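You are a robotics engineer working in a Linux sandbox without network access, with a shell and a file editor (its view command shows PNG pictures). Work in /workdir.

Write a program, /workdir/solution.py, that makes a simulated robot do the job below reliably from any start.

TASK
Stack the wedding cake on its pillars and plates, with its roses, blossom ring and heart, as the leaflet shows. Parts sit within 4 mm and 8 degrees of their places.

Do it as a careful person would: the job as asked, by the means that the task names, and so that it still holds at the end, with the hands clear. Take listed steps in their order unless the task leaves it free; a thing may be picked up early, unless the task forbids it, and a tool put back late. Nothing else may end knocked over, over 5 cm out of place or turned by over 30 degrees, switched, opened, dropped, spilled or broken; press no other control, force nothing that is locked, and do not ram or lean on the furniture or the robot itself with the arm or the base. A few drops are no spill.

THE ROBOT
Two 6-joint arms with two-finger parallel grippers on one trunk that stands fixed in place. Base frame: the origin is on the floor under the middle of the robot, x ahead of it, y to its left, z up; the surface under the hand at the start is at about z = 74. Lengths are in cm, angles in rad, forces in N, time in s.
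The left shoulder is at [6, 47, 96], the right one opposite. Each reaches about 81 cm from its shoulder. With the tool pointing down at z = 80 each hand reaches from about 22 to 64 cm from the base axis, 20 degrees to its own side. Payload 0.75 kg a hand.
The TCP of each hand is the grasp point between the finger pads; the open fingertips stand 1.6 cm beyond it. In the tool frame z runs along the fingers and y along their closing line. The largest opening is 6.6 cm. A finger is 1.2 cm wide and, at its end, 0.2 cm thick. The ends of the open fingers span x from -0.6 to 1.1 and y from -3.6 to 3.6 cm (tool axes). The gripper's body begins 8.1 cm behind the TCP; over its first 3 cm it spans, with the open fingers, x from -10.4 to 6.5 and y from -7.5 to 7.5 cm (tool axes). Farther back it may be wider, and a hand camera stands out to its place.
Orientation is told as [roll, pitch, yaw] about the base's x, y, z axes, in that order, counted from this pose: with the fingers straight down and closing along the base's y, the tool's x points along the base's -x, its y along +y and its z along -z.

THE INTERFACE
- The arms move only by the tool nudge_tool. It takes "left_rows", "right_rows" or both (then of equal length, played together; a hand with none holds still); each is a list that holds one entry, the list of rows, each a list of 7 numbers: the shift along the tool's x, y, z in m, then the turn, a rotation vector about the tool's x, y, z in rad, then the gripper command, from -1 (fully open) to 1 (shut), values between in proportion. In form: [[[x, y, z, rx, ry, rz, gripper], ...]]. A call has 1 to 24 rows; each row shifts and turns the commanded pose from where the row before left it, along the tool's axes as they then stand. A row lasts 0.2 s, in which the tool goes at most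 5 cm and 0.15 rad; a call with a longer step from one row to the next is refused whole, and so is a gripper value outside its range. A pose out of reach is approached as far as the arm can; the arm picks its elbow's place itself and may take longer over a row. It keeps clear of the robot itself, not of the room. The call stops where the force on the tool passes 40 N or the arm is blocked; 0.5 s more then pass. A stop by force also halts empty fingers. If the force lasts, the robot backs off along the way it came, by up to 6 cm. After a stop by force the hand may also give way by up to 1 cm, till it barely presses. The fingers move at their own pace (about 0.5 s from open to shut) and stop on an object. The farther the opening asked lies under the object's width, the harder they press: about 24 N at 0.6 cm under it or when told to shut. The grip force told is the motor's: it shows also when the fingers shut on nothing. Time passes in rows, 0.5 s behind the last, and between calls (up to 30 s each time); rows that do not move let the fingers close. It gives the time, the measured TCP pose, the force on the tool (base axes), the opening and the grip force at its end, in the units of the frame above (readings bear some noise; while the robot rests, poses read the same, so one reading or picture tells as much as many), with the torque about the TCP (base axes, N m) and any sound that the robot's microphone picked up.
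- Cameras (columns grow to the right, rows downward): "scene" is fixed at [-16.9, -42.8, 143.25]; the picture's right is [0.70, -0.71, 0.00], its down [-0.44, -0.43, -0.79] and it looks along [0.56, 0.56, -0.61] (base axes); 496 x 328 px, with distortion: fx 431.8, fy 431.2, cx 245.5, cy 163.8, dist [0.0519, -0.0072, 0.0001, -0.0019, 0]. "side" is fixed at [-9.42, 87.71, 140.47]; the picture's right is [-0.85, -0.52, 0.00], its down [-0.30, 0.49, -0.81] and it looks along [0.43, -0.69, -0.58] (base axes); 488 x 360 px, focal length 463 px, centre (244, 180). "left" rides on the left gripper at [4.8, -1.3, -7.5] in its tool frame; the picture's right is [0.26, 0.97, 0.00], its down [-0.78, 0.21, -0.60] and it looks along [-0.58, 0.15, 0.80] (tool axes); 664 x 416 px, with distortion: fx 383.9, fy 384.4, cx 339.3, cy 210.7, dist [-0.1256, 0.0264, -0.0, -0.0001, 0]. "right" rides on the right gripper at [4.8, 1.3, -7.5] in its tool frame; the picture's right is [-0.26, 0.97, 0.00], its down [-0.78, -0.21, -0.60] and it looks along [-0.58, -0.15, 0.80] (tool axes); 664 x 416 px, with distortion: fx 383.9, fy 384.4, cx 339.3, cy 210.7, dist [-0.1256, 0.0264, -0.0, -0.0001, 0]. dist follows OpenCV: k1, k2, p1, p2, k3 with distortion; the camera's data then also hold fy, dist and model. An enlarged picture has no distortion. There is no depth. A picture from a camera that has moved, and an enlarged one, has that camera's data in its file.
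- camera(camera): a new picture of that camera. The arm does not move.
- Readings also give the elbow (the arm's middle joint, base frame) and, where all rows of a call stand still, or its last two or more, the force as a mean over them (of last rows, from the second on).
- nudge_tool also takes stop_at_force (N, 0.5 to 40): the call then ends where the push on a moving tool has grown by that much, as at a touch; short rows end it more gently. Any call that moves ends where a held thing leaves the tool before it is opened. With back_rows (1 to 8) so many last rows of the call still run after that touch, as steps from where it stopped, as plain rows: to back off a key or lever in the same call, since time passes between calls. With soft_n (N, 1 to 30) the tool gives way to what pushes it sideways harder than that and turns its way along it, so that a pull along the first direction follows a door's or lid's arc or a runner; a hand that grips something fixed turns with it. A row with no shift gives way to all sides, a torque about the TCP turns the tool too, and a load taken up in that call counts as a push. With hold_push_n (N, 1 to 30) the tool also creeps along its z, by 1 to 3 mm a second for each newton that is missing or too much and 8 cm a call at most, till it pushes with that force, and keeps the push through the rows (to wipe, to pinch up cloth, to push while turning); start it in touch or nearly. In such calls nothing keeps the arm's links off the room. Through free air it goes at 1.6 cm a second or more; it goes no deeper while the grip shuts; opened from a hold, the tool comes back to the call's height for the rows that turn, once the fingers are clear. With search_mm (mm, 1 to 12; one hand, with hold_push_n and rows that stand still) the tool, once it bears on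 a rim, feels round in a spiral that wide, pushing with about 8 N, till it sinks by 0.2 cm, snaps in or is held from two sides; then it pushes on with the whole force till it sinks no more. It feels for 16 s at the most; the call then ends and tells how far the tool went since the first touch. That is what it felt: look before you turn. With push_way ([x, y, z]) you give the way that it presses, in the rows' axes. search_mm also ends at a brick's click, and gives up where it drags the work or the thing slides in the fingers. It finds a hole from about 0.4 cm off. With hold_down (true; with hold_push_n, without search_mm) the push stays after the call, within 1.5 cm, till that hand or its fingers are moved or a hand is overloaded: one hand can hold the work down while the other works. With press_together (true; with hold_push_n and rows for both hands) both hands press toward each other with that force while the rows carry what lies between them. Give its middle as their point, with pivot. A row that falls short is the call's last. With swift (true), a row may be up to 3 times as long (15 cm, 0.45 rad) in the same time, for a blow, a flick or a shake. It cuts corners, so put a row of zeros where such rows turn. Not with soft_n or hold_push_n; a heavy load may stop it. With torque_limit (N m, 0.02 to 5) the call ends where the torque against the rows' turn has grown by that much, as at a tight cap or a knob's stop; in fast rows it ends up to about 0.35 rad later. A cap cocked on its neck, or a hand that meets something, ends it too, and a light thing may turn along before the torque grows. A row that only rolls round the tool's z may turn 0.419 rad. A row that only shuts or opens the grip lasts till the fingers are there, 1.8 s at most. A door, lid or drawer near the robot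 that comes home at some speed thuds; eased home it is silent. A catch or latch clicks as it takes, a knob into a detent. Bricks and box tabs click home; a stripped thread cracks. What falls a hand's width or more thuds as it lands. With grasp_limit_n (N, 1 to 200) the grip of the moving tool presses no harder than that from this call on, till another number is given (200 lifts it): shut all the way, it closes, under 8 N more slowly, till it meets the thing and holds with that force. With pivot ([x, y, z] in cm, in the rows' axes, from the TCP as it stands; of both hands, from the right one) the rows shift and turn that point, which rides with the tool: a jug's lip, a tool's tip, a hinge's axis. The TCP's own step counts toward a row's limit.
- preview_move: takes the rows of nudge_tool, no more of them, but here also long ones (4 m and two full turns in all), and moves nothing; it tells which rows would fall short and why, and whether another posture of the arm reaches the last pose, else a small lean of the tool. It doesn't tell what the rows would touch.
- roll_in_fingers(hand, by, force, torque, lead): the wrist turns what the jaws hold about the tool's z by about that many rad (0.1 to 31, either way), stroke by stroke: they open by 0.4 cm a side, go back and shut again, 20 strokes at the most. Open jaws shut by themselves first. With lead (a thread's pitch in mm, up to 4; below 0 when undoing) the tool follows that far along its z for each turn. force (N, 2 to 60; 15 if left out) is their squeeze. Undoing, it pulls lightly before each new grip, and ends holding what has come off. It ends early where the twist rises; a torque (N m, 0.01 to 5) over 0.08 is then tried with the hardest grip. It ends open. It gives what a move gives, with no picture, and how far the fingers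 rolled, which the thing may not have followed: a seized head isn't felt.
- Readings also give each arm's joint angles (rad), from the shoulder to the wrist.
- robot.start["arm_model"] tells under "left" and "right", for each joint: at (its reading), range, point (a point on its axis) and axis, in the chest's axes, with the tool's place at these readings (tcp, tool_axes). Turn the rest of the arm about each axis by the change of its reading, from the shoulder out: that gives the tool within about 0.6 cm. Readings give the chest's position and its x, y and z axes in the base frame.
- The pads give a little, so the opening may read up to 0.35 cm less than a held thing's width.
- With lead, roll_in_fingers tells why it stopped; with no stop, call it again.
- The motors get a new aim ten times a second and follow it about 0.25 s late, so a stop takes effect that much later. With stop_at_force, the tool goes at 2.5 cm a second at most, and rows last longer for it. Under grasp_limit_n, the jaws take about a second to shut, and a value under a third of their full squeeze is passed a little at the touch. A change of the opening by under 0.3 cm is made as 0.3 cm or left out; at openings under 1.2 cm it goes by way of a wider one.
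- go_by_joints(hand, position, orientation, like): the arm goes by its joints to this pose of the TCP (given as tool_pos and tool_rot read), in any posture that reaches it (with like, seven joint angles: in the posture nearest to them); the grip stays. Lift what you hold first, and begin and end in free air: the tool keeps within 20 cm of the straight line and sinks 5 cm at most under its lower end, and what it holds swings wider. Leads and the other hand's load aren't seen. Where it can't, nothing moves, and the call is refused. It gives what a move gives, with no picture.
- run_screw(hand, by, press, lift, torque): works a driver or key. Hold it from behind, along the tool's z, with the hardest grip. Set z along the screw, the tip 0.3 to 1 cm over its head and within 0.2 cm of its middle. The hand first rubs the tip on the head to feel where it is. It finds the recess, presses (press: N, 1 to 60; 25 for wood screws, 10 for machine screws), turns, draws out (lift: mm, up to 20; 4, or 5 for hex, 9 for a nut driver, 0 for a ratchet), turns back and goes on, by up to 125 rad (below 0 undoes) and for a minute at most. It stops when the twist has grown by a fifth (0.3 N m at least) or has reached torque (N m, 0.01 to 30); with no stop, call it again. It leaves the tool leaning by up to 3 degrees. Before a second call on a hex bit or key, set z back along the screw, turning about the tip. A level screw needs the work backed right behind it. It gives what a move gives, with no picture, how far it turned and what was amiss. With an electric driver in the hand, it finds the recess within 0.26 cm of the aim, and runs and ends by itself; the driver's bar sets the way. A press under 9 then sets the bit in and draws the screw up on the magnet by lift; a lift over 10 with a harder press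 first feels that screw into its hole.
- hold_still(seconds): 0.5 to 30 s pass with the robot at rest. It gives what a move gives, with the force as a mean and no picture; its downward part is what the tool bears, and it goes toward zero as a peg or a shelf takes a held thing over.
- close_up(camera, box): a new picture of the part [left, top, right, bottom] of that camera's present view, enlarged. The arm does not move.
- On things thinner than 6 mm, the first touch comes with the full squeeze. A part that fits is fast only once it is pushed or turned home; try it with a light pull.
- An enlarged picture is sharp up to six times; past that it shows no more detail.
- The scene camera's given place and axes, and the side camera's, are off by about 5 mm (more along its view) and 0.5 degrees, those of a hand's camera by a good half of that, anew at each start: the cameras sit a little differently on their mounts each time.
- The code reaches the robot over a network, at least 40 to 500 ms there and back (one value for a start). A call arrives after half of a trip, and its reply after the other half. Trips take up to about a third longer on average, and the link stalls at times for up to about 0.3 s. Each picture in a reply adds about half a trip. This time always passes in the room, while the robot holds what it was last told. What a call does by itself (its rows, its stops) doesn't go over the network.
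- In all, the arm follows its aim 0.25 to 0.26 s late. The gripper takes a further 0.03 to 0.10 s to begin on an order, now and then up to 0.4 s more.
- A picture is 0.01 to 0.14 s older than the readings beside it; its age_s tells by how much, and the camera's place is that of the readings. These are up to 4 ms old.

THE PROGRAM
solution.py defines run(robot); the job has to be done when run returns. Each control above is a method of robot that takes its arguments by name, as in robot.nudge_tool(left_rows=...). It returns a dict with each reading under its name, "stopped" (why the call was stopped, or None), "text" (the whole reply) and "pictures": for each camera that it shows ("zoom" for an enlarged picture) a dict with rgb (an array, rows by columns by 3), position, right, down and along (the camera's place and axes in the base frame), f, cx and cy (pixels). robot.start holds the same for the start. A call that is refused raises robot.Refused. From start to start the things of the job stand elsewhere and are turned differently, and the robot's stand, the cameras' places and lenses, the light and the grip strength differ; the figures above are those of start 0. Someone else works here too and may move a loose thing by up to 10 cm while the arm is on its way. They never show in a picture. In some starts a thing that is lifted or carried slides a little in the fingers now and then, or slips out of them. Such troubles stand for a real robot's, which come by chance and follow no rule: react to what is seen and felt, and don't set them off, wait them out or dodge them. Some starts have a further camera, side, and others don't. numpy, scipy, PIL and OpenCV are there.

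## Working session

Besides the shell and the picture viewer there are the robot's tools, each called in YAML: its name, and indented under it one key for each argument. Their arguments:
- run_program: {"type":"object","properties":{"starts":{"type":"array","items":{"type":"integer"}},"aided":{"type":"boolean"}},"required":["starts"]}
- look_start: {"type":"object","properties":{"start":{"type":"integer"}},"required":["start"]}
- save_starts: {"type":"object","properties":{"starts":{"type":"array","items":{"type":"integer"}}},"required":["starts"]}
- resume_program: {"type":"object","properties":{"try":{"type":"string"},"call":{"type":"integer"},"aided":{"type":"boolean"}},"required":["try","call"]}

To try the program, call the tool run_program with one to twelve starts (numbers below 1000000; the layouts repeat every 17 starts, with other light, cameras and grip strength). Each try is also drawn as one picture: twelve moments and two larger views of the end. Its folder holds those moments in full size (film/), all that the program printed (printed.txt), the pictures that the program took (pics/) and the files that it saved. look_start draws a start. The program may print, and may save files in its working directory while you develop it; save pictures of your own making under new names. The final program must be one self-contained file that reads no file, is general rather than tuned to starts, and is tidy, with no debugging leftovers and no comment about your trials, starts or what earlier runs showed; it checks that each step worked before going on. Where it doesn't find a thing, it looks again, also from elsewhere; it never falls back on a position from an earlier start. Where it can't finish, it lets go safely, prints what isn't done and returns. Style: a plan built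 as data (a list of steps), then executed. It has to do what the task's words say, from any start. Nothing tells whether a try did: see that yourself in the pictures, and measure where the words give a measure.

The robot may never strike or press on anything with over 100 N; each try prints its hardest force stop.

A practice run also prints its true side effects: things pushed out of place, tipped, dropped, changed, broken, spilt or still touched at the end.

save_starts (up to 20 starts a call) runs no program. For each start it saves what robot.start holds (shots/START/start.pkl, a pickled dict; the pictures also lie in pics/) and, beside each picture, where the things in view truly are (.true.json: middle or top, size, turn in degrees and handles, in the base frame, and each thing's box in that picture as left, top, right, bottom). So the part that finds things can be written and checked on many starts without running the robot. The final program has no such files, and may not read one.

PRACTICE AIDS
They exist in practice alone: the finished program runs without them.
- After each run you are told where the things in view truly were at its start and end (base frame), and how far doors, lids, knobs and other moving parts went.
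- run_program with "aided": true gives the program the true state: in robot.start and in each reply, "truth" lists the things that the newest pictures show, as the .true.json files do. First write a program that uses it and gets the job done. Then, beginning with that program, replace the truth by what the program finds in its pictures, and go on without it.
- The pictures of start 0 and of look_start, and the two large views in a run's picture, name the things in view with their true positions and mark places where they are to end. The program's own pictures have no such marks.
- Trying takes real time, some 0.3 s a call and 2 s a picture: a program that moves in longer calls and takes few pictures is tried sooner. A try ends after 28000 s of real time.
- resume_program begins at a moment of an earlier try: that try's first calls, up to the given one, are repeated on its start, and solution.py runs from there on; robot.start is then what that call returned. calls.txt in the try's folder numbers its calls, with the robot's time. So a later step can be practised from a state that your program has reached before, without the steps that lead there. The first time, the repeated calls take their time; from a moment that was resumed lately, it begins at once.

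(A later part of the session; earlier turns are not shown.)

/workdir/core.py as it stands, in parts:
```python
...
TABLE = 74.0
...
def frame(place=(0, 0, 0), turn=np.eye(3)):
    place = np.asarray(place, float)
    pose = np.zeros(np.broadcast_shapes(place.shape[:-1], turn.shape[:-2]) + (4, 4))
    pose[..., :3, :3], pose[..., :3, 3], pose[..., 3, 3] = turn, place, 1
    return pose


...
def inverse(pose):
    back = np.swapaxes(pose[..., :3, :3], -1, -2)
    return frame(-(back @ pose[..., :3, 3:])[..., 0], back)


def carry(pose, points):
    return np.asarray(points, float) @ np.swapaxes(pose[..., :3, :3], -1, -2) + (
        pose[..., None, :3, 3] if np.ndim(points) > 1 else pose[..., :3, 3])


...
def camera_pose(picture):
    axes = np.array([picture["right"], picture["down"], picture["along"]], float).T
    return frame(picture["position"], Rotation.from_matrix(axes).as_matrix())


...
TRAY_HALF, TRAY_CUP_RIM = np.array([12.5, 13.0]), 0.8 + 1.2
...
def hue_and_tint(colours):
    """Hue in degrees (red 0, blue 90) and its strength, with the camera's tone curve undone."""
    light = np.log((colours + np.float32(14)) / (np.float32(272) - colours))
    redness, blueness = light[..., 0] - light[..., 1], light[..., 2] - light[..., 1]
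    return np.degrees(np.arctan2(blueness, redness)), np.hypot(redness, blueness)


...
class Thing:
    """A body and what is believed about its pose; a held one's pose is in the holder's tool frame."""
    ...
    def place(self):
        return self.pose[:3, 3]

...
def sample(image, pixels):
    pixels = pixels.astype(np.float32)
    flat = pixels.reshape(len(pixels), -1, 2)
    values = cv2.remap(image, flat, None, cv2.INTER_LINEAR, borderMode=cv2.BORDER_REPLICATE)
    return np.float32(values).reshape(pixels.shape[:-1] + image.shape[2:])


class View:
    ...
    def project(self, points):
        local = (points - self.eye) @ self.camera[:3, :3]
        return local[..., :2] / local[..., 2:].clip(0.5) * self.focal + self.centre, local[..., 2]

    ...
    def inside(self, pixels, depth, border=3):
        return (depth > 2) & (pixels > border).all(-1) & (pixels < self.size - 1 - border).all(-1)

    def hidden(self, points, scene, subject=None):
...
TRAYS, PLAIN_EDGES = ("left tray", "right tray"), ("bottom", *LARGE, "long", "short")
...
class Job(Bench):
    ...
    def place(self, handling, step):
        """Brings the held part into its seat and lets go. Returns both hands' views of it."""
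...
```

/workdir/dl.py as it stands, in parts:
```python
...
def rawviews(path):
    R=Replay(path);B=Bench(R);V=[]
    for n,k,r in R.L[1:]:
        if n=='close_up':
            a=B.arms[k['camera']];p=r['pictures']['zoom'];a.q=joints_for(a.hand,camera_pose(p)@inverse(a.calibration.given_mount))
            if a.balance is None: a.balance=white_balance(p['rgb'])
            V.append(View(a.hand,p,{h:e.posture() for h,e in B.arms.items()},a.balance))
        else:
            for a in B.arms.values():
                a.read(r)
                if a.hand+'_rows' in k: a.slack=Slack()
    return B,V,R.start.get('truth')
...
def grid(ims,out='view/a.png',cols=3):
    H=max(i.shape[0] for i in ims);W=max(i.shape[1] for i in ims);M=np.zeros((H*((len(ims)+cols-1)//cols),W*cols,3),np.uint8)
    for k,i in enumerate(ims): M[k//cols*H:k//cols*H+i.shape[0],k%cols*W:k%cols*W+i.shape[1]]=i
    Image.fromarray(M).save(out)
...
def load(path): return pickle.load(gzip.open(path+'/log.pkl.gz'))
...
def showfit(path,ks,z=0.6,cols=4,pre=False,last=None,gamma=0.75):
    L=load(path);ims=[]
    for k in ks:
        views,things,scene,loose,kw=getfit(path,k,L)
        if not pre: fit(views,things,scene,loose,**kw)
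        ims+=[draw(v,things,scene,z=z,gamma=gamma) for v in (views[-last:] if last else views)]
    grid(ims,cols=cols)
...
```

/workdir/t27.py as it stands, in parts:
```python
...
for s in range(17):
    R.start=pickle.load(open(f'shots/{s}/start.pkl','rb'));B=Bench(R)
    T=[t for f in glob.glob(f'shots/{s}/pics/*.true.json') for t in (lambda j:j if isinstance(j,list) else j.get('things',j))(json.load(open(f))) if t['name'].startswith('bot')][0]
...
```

View /workdir/view/a.png

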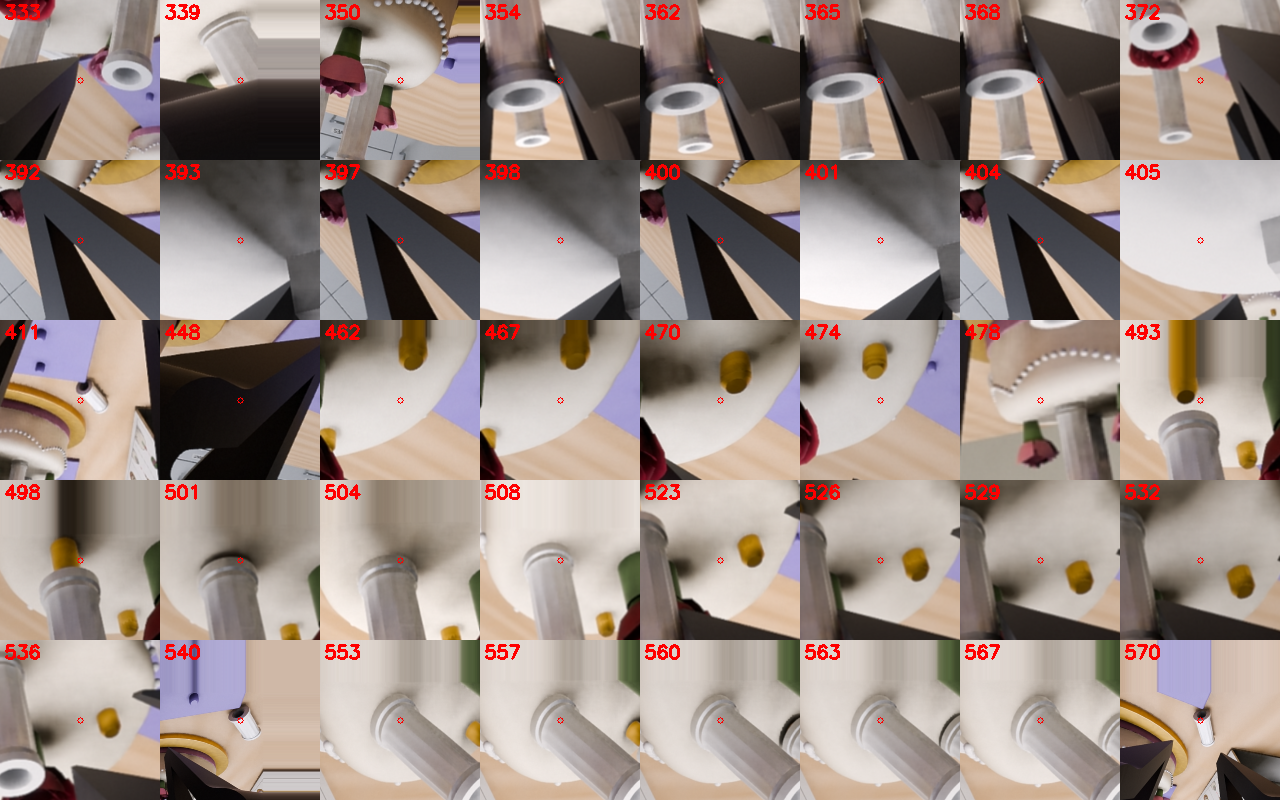

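```bash
cd /workdir; sed -n 323,330p runs/020_start31/notes.txt | cut -c1-220; python t47.py runs/020_start31 short 54.12,24.21,74.84 569 595; cp view/a.png view/b.png; python - <<'EOF'
from dl import *
path='runs/020_start31';k=int([l for l in open(path+'/notes.txt') if l.startswith('571') and 'fit#' in l][0].split('#')[1].split()[0]);showfit(path,[k],z=1,cols=1)
a=np.array(Image.open('view/a.png'));b=np.array(Image.open('view/b.png'));grid([a,b],cols=1)
EOF
```

```text
569 PICK short left [54.12 24.21 74.84] lean 1 tilt 30  spot 1 gap 1.6
571    fit#106 1 sho 0.18/18 moved [ 3.55 -6.6   0.16  0.23 -0.06 -0.07] slack [-0.2   0.38 -0.89 -0.    0.01 -0.  ]
571 TROUBLE a part (short) is not where it should be [54.12 24.21 74.84]  ['execute', 'advance', 'pick']
590    fit#107 7 bot 0.41/163 lef 0.81/103 rig 0.33/8 sma 0.63/26 mid 0.59/9 lar 0.63/19 top 0.40/4 rin 0.70/25 moved [ 0.52  0.42  0.03  0.28  0.1  -0.22] slack [ 0.79  0.16 -0.07 -0.05 -0.05 -0.07]
590 FOUND [('pink', array([44.45, 16.93, 80.52]), 1), ('short', array([56.92, 19.35, 74.99]), 91)] missing []
590 PICK short left [56.92 19.35 74.99] lean 91 tilt 54  spot 1 gap 1.6
594    fit#108 1 sho 0.64/17 moved [-2.56 -0.77 -0.26 -0.88 -0.45 -0.2 ] slack [ 0.23  0.07  0.37 -0.   -0.01  0.01]
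595      glide [-0.14 -2.85 -0.38 -0.33 -0.07 -0.26]
569 left min 2.0 row 9 of 12 [ 0.81 -0.14  1.6 ]
571 left min 2.0 row 0 of 18 [ 0.81 -0.14  1.6 ]
591 left min 2.4 row 24 of 25 [-0.19 -0.01  1.6 ]
592 left min -0.2 row 11 of 17 [-0.19 -0.01  1.6 ]
594 left min 0.5 row 0 of 7 [ 0.88 -0.06  1.05]
```

View /workdir/view/a.png

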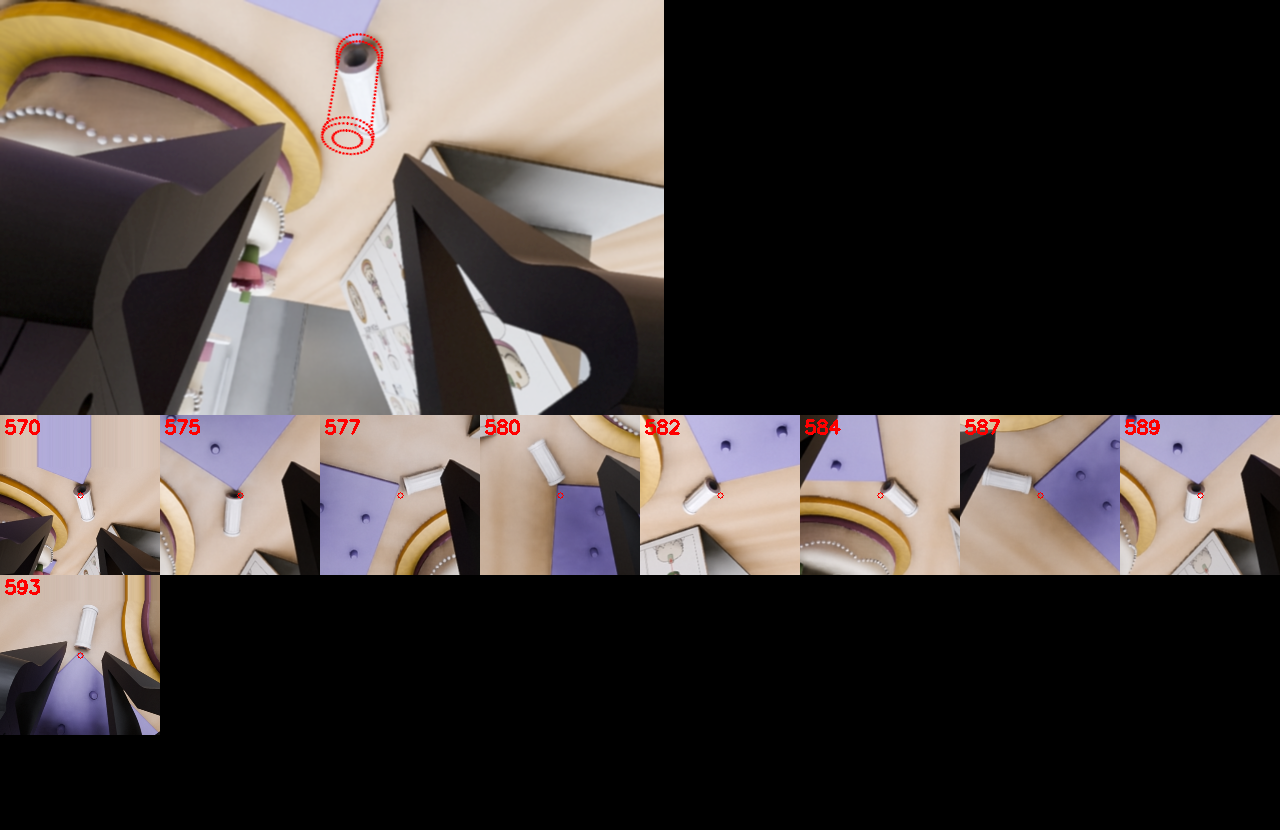

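```bash
cd /workdir; python t47.py runs/020_start31 short 54.12,24.21,74.84 20 330 >/dev/null
```

```text
(no output)
```

View /workdir/view/a.png

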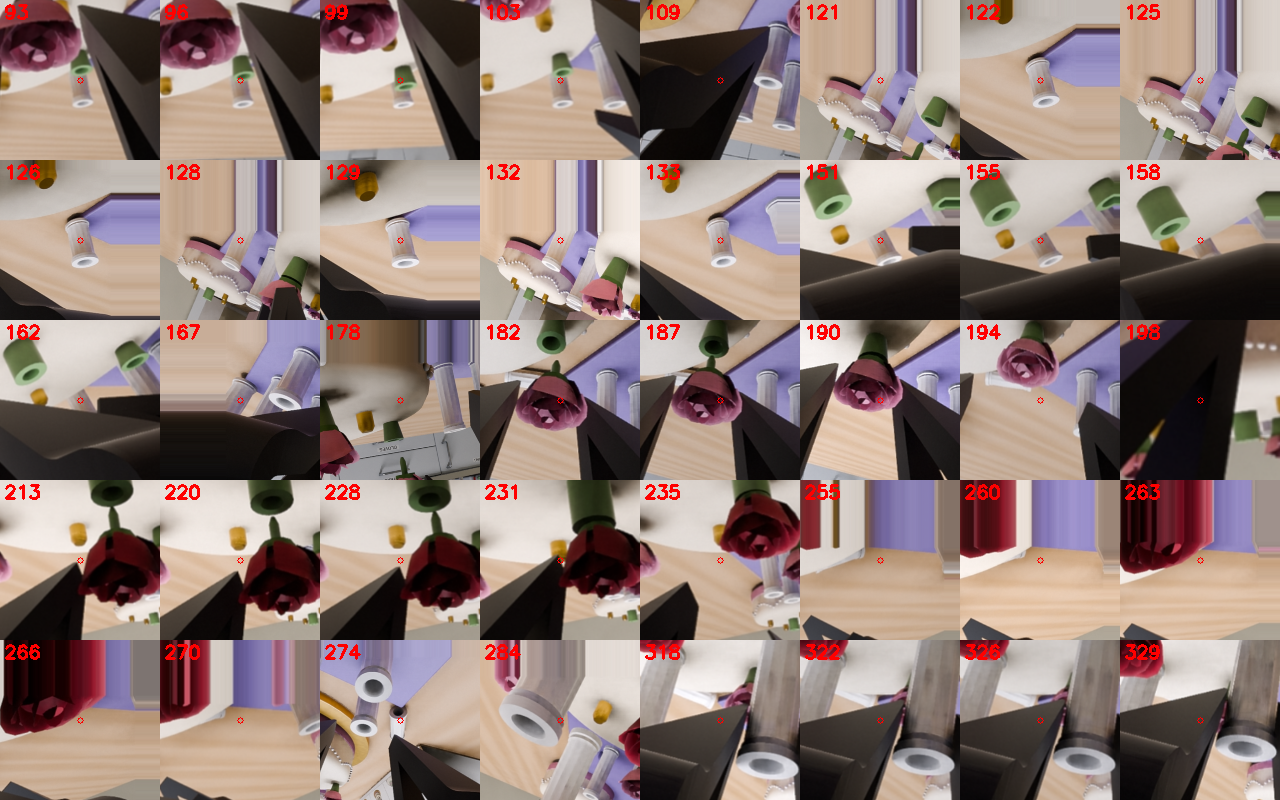

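```bash
cd /workdir; ls shots | tr '\n' ' '; cat > t48.py <<'EOF'
from dl import *
ims=[]
for s in sorted(map(int,os.listdir('shots')))[:20]:
    S=pickle.load(open(f'shots/{s}/start.pkl','rb'));col=[]
    x,y=np.meshgrid(np.arange(10,34,0.2),np.arange(50,-50,-0.2));P=np.dstack([x,y,np.full(x.shape,74.)]);out=np.zeros(x.shape+(3,),np.uint8)
    for c in('scene','right','left'):
        p=S['pictures'][c];l=carry(inverse(camera_pose(p)),P.reshape(-1,3));fl=l[:,:2]/l[:,2:].clip(1e-3);r2=(fl**2).sum(1,keepdims=True);d=p.get('dist',[0,0]);u=fl*(1+d[0]*r2+d[1]*r2**2)*p['f']+[p['cx'],p['cy']];u[r2[:,0]>1.2]=-9
        im=cv2.remap(p['rgb'],np.float32(u.reshape(x.shape+(2,))),None,cv2.INTER_LINEAR);m=im.max(-1)>out.max(-1);out[m]=im[m]
    for xx in(20,25): out[::6,int((xx-10)/0.2)]=(255,0,0)
    ims.append(cv2.putText(out,str(s),(4,18),0,0.6,(255,0,0),2))
grid(ims,cols=10)
EOF
python t48.py
```

```text
0 1 10 11 12 13 14 15 16 2 3 4 5 6 7 8 9 
```

View /workdir/view/a.png

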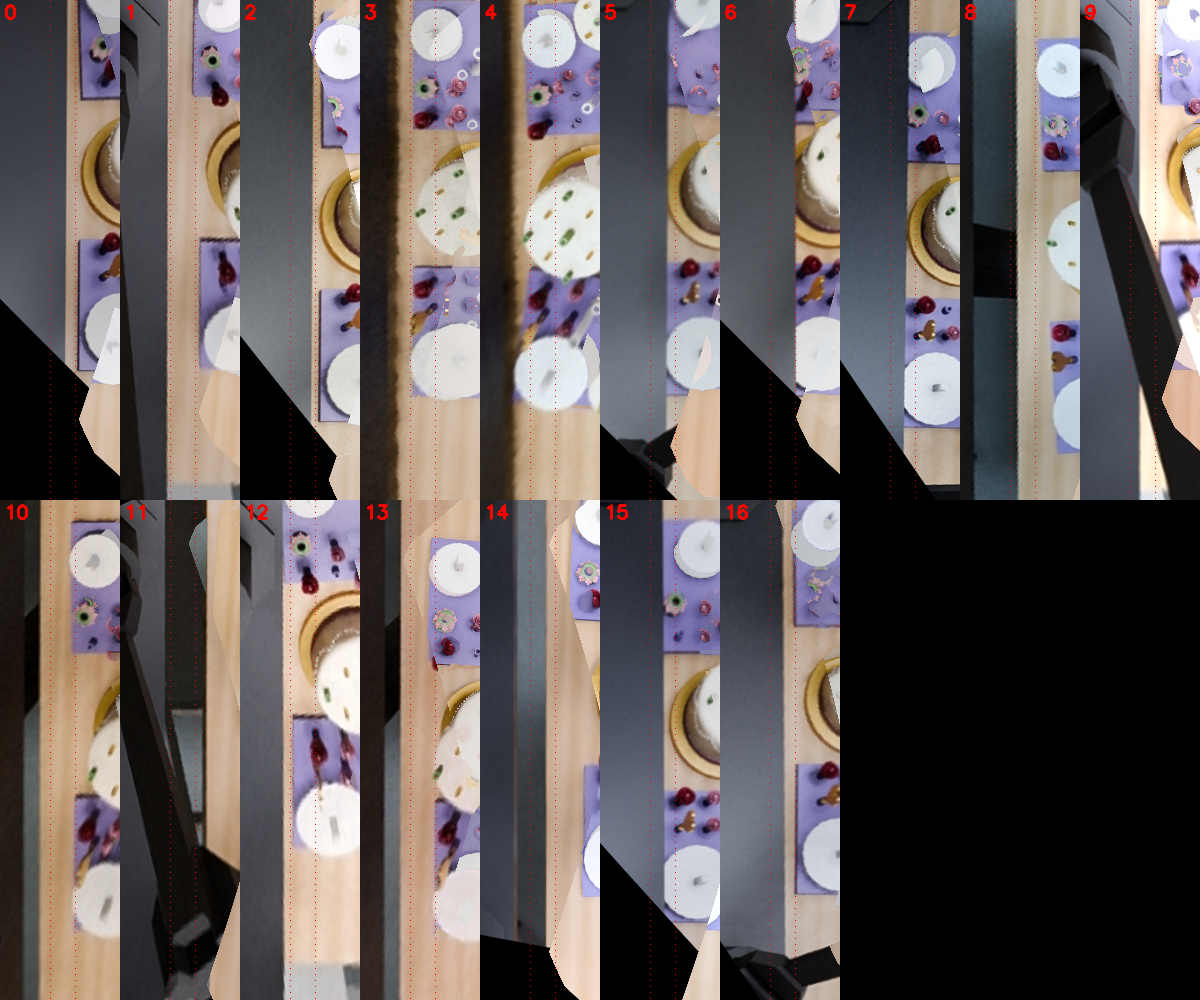

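```bash
cd /workdir; ls /tmp/p*.pkl; sed -n 1,200p src/d_vision.py
```

```text
/tmp/p1.pkl
/tmp/p10.pkl
/tmp/p12.pkl
/tmp/p13.pkl
/tmp/p15.pkl
/tmp/p16.pkl
/tmp/p4.pkl
/tmp/p5.pkl
/tmp/p6.pkl
/tmp/p9.pkl

# ---------------------------------------------------------------- pictures and model fitting

def ramp(value, zero, one):
    return np.clip((value - zero) / (one - zero), 0, 1)


def hue_and_tint(colours):
    """Hue in degrees (red 0, blue 90) and its strength, with the camera's tone curve undone."""
    light = np.log((colours + np.float32(14)) / (np.float32(272) - colours))
    redness, blueness = light[..., 0] - light[..., 1], light[..., 2] - light[..., 1]
    return np.degrees(np.arctan2(blueness, redness)), np.hypot(redness, blueness)


def paint_match(colours, paints):
    """How well each row of colours suits that row's paint, from 0 to 1."""
    hue, tint = hue_and_tint(colours)
    middle, width, least, most = PAINT_RANGES[paints].T.reshape(4, -1, *[1] * (hue.ndim - 1))
    return ramp(abs(hue - middle), width + 10, width) * ramp(tint, least / 2 - 0.01, least) * ramp(tint, 2 * most, most)


def edge_scale(brightness):
    """The step in brightness that counts as full contrast."""
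    return (brightness + 25) * (300 - brightness) / 210


def spread(shift, turn):
    """The information matrix of a pose known to within these shifts and turns."""
    return np.diag(np.r_[np.broadcast_to(shift, 3), np.broadcast_to(turn, 3)] ** -2.0)


class Thing:
    """A body and what is believed about its pose; a held one's pose is in the holder's tool frame."""

    def __init__(self, kind, pose, holder=None):
        self.kind, self.shape, self.pose, self.holder = kind, SHAPES[kind], pose, holder
        self.expect(spread(0.1, 0.02))
        self.score = self.seen = self.merit = 0.0
        self.seat = self.origin = None
        self.covariance = np.eye(6)

    def expect(self, info, pose=None):
        self.mean, self.info = self.pose if pose is None else pose, info
        return self

    def error(self):
        return twist_between(self.mean, self.pose)

    def update(self, step):
        self.pose = twisted(self.pose, step)

    @property
    def place(self):
        return self.pose[:3, 3]

    @property
    def middle(self):
        return carry(self.pose, self.shape.centre)


class Slack:
    """The small error of an arm's calibration in one posture."""

    def __init__(self, shift=0.12, turn=0.003, mean=np.zeros(6)):
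        self.mean, self.twist, self.info = mean, mean, spread(shift, turn)

    def error(self):
        return self.twist - self.mean

    def update(self, step):
        self.twist = self.twist + step


@dataclass
class Posture:
    """An arm's state while a picture was taken."""
    calibration: Calibration
    q: np.ndarray
    opening: float
    slack: Slack

    def tool(self):
        return twisted(self.calibration.tool(self.q), self.slack.twist)


@dataclass
class Outline:
    """Points on the visible edges of a thing in one picture."""
    points: np.ndarray
    pixels: np.ndarray
    normals: np.ndarray
    scale: np.ndarray
    paints: np.ndarray
    weights: np.ndarray


def fingers_of(hand, opening):
    return [Thing("finger+", frame([0, opening / 2, 0]), hand), Thing("finger-", frame([0, -opening / 2, 0]), hand)]


def sample(image, pixels):
    pixels = pixels.astype(np.float32)
    flat = pixels.reshape(len(pixels), -1, 2)
    values = cv2.remap(image, flat, None, cv2.INTER_LINEAR, borderMode=cv2.BORDER_REPLICATE)
    return np.float32(values).reshape(pixels.shape[:-1] + image.shape[2:])


class View:
    """An undistorted picture of a hand's camera."""

    def __init__(self, hand, picture, postures, balance):
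        self.hand, self.postures, self.balance = hand, postures, balance
        soft = cv2.GaussianBlur(picture["rgb"].astype(np.float32), (0, 0), 0.8)
        self.image = cv2.convertScaleAbs(soft * np.float32(balance / np.min(balance)))
        self.focal, self.centre = picture["f"], np.array([picture["cx"], picture["cy"]]) - 0.5
        self.size = np.array(self.image.shape[1::-1])
        self.grippers = [finger for name, posture in postures.items() for finger in fingers_of(name, posture.opening)]
        self.grippers.append(Thing("hand", frame(), OTHER[hand]))
        self.refresh()

    def refresh(self):
        self.tools = {hand: posture.tool() for hand, posture in self.postures.items()}
        self.camera = self.tools[self.hand] @ self.postures[self.hand].calibration.mount()
        self.eye = self.camera[:3, 3]

    def pose_of(self, thing):
        return self.tools[thing.holder] @ thing.pose if thing.holder else thing.pose

    def project(self, points):
        local = (points - self.eye) @ self.camera[:3, :3]
        return local[..., :2] / local[..., 2:].clip(0.5) * self.focal + self.centre, local[..., 2]

    def rays(self, pixels):
        flat = (np.asarray(pixels, float) - self.centre) / self.focal
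        return unit(np.concatenate([flat, np.ones_like(flat[..., :1])], -1) @ self.camera[:3, :3].T)

    def inside(self, pixels, depth, border=3):
        return (depth > 2) & (pixels > border).all(-1) & (pixels < self.size - 1 - border).all(-1)

    def hidden(self, points, scene, subject=None):
        hidden = np.zeros(len(points), bool)
        bodies = [*self.grippers, *scene]
        poses = np.array([self.pose_of(body) for body in bodies])
        towards = np.array([carry(pose, body.shape.centre) for pose, body in zip(poses, bodies)]) - self.eye
        along = unit(points - self.eye) @ towards.T
        radii = np.array([body.shape.radius for body in bodies]) + 0.1
        for index in np.flatnonzero(((towards ** 2).sum(1) - along.clip(0) ** 2 < radii ** 2).any(0)):
            body, back, rest = bodies[index], inverse(poses[index]), np.flatnonzero(~hidden)
            margin = 0.08 if index < len(self.grippers) and body is not subject else -0.025
            hidden[rest] = body.shape.hides(carry(back, self.eye), carry(back, points[rest]), margin)
        return hidden

    def open_pixels(self, shrink):
        """A mask, smaller than the picture, of where it looks down on the table past the grippers."""
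        width, rows = self.size // 6
        pixels = (np.dstack(np.meshgrid(np.arange(width), np.arange(rows))) + 0.5) * self.size / [width, rows] - 0.5
        rays = self.rays(pixels.reshape(-1, 2))
        free = (rays[:, 2] < -0.3) & ~self.hidden(self.eye + 25 * rays, [Thing("stand", frame())])
        return cv2.resize(cv2.erode(np.float32(free).reshape(rows, width), np.ones((2, 2))), tuple(self.size // shrink))

    def blot(self, layer, pose, solid, shrink):
        """Sets a layer, smaller than the picture, to zero where this solid shows."""
        corners, depth = self.project(carry(pose, solid.rings.reshape(-1, 3)))
        if depth.max() > 2:
            hull = cv2.convexHull(np.int32(np.round(corners / shrink)))
            cv2.fillConvexPoly(layer, hull, 0)
            cv2.polylines(layer, [hull], True, 0, 2)

    def outline(self, thing, scene=()):
        pose, edges = self.pose_of(thing), thing.shape.edges
        gaze = carry(inverse(pose), self.eye) - edges[:, :3]
        one, two = (gaze * edges[:, 6:9]).sum(1) > 0, (gaze * edges[:, 9:12]).sum(1) > 0
        edges = edges[(one != two) | (one & (edges[:, 12] > 0))]
        points = carry(pose, edges[:, :3])
        pixels, depth = self.project(points)
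        keep = np.flatnonzero(self.inside(pixels, depth))
        if len(keep):
            known = any(thing is body for body in [*self.grippers, *scene])
            keep = keep[~self.hidden(points[keep], scene if known else [*scene, thing], thing)]
        edges, points, pixels, scale = edges[keep], points[keep], pixels[keep], self.focal / depth[keep]
        along = (self.project(points + 0.01 * edges[:, 3:6] @ pose[:3, :3].T)[0] - pixels) / 0.01
        outward = self.project(points + 0.01 * (edges[:, 6:9] + edges[:, 9:12]) @ pose[:3, :3].T)[0] - pixels
        normals = unit(along[:, ::-1] * [1, -1])
        normals *= np.where((normals * outward).sum(1) < 0, -1, 1)[:, None]
        weights = edges[:, 14] * (np.linalg.norm(along, axis=1) / scale).clip(0, 1)
        return Outline(points, pixels, normals, scale, edges[:, 13].astype(int), weights)

    def seek(self, line, reach, shift=0.0):
        """For each outline point: how far out the likeliest edge lies, in pixels, and how clear it is."""
        reach = np.maximum(reach * line.scale, 2.2)
        half = int(min(reach.max(), 40)) + 5
        steps = np.arange(-half, half + 1)
        across = line.normals[:, None, None] * steps[:, None, None]
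        beside = (line.normals[:, ::-1] * [1, -1])[:, None, None] * np.array([-1.0, 0, 1])[:, None]
        strip = sample(self.image, (line.pixels + shift)[:, None, None] + across + beside)
        profile = strip.mean(2)
        rise = np.zeros(profile.shape[:2])
        rise[:, 1:-1] = np.linalg.norm(profile[:, 2:] - profile[:, :-2], axis=-1)
        drift = np.linalg.norm(strip[:, :, 2] - strip[:, :, 0], axis=-1)
        contrast = rise / edge_scale(ndimage.uniform_filter1d(profile.mean(-1), 5, axis=1))
```

```bash
cd /workdir; cat > t49.py <<'EOF'
from dl import *
for s in (1,4,5,6,9,10,12,13,15,16):
    things,V,T=pickle.load(open(f'/tmp/p{s}.pkl','rb'));cake=things[0]
    start = min(thing.place[0] for thing in things if thing.kind in TRAYS) - TRAY_HALF[0]
    x, y = np.meshgrid(start - np.arange(1.0, 11), cake.place[1] + np.arange(-30, 31, 2.0), indexing="ij")
    points = np.c_[x.ravel(), y.ravel(), np.full(x.size, TABLE)];wood=seen=0;H=[]
    for view in V:
        pixels, depth = view.project(points)
        shown = view.inside(pixels, depth) & ~view.hidden(points, [*things, Thing("stand", frame())])
        hue, tint = hue_and_tint(sample(view.image, pixels[:, None])[:, 0]);H+=list(np.c_[hue,tint][shown&(points[:,0]>start-2.5)])
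        wood = wood+(shown & (abs(hue + 40) < 25) & (tint > 0.2)); seen = seen+shown
    w,n=wood.reshape(x.shape).sum(1),seen.reshape(x.shape).sum(1)
    print(s,'cake %.1f tray %.1f'%(cake.place[0],start),(w/n.clip(1)).round(1),n[::3],np.percentile(H,[10,50,90],axis=0).T.ravel() if H else '')
EOF
python t49.py
```

```text
1 cake 37.8 tray 23.8 [1.  1.  1.  1.  1.  0.7 0.  0.  0.  0. ] [270 236   0   0] [-42.47 -38.66 -33.     0.42   0.58   0.9 ]
4 cake 33.0 tray 18.5 [0. 0. 0. 0. 0. 0. 0. 0. 0. 0.] [0 0 0 0] 
5 cake 33.0 tray 20.3 [1. 1. 0. 0. 0. 0. 0. 0. 0. 0.] [207   0   0   0] [-44.57 -41.59 -38.4    0.53   0.63   0.72]
6 cake 32.1 tray 20.9 [1. 1. 1. 0. 0. 0. 0. 0. 0. 0.] [231   0   0   0] [-47.36 -43.9  -39.56   0.45   0.55   0.69]
9 cake 37.1 tray 24.5 [1. 1. 1. 1. 1. 1. 0. 0. 0. 0.] [231 211   0   0] [-42.49 -38.48 -33.59   0.44   0.57   0.86]
10 cake 41.0 tray 25.3 [1.  1.  1.  1.  1.  1.  0.7 0.  0.  0. ] [225 220 206   0] [-48.52 -45.27 -41.01   0.43   0.54   0.62]
12 cake 32.9 tray 18.2 [0. 0. 0. 0. 0. 0. 0. 0. 0. 0.] [0 0 0 0] 
13 cake 38.1 tray 24.5 [1. 1. 1. 1. 1. 1. 0. 0. 0. 0.] [277 243   0   0] [-43.89 -40.16 -36.32   0.44   0.59   0.7 ]
15 cake 35.2 tray 20.8 [1. 1. 1. 0. 0. 0. 0. 0. 0. 0.] [255   0   0   0] [-43.5  -39.55 -35.64   0.41   0.53   0.78]
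16 cake 38.9 tray 25.6 [1. 1. 1. 1. 1. 1. 1. 0. 0. 0.] [295 278 225   0] [-44.34 -41.31 -37.22   0.32   0.46   0.55]
```

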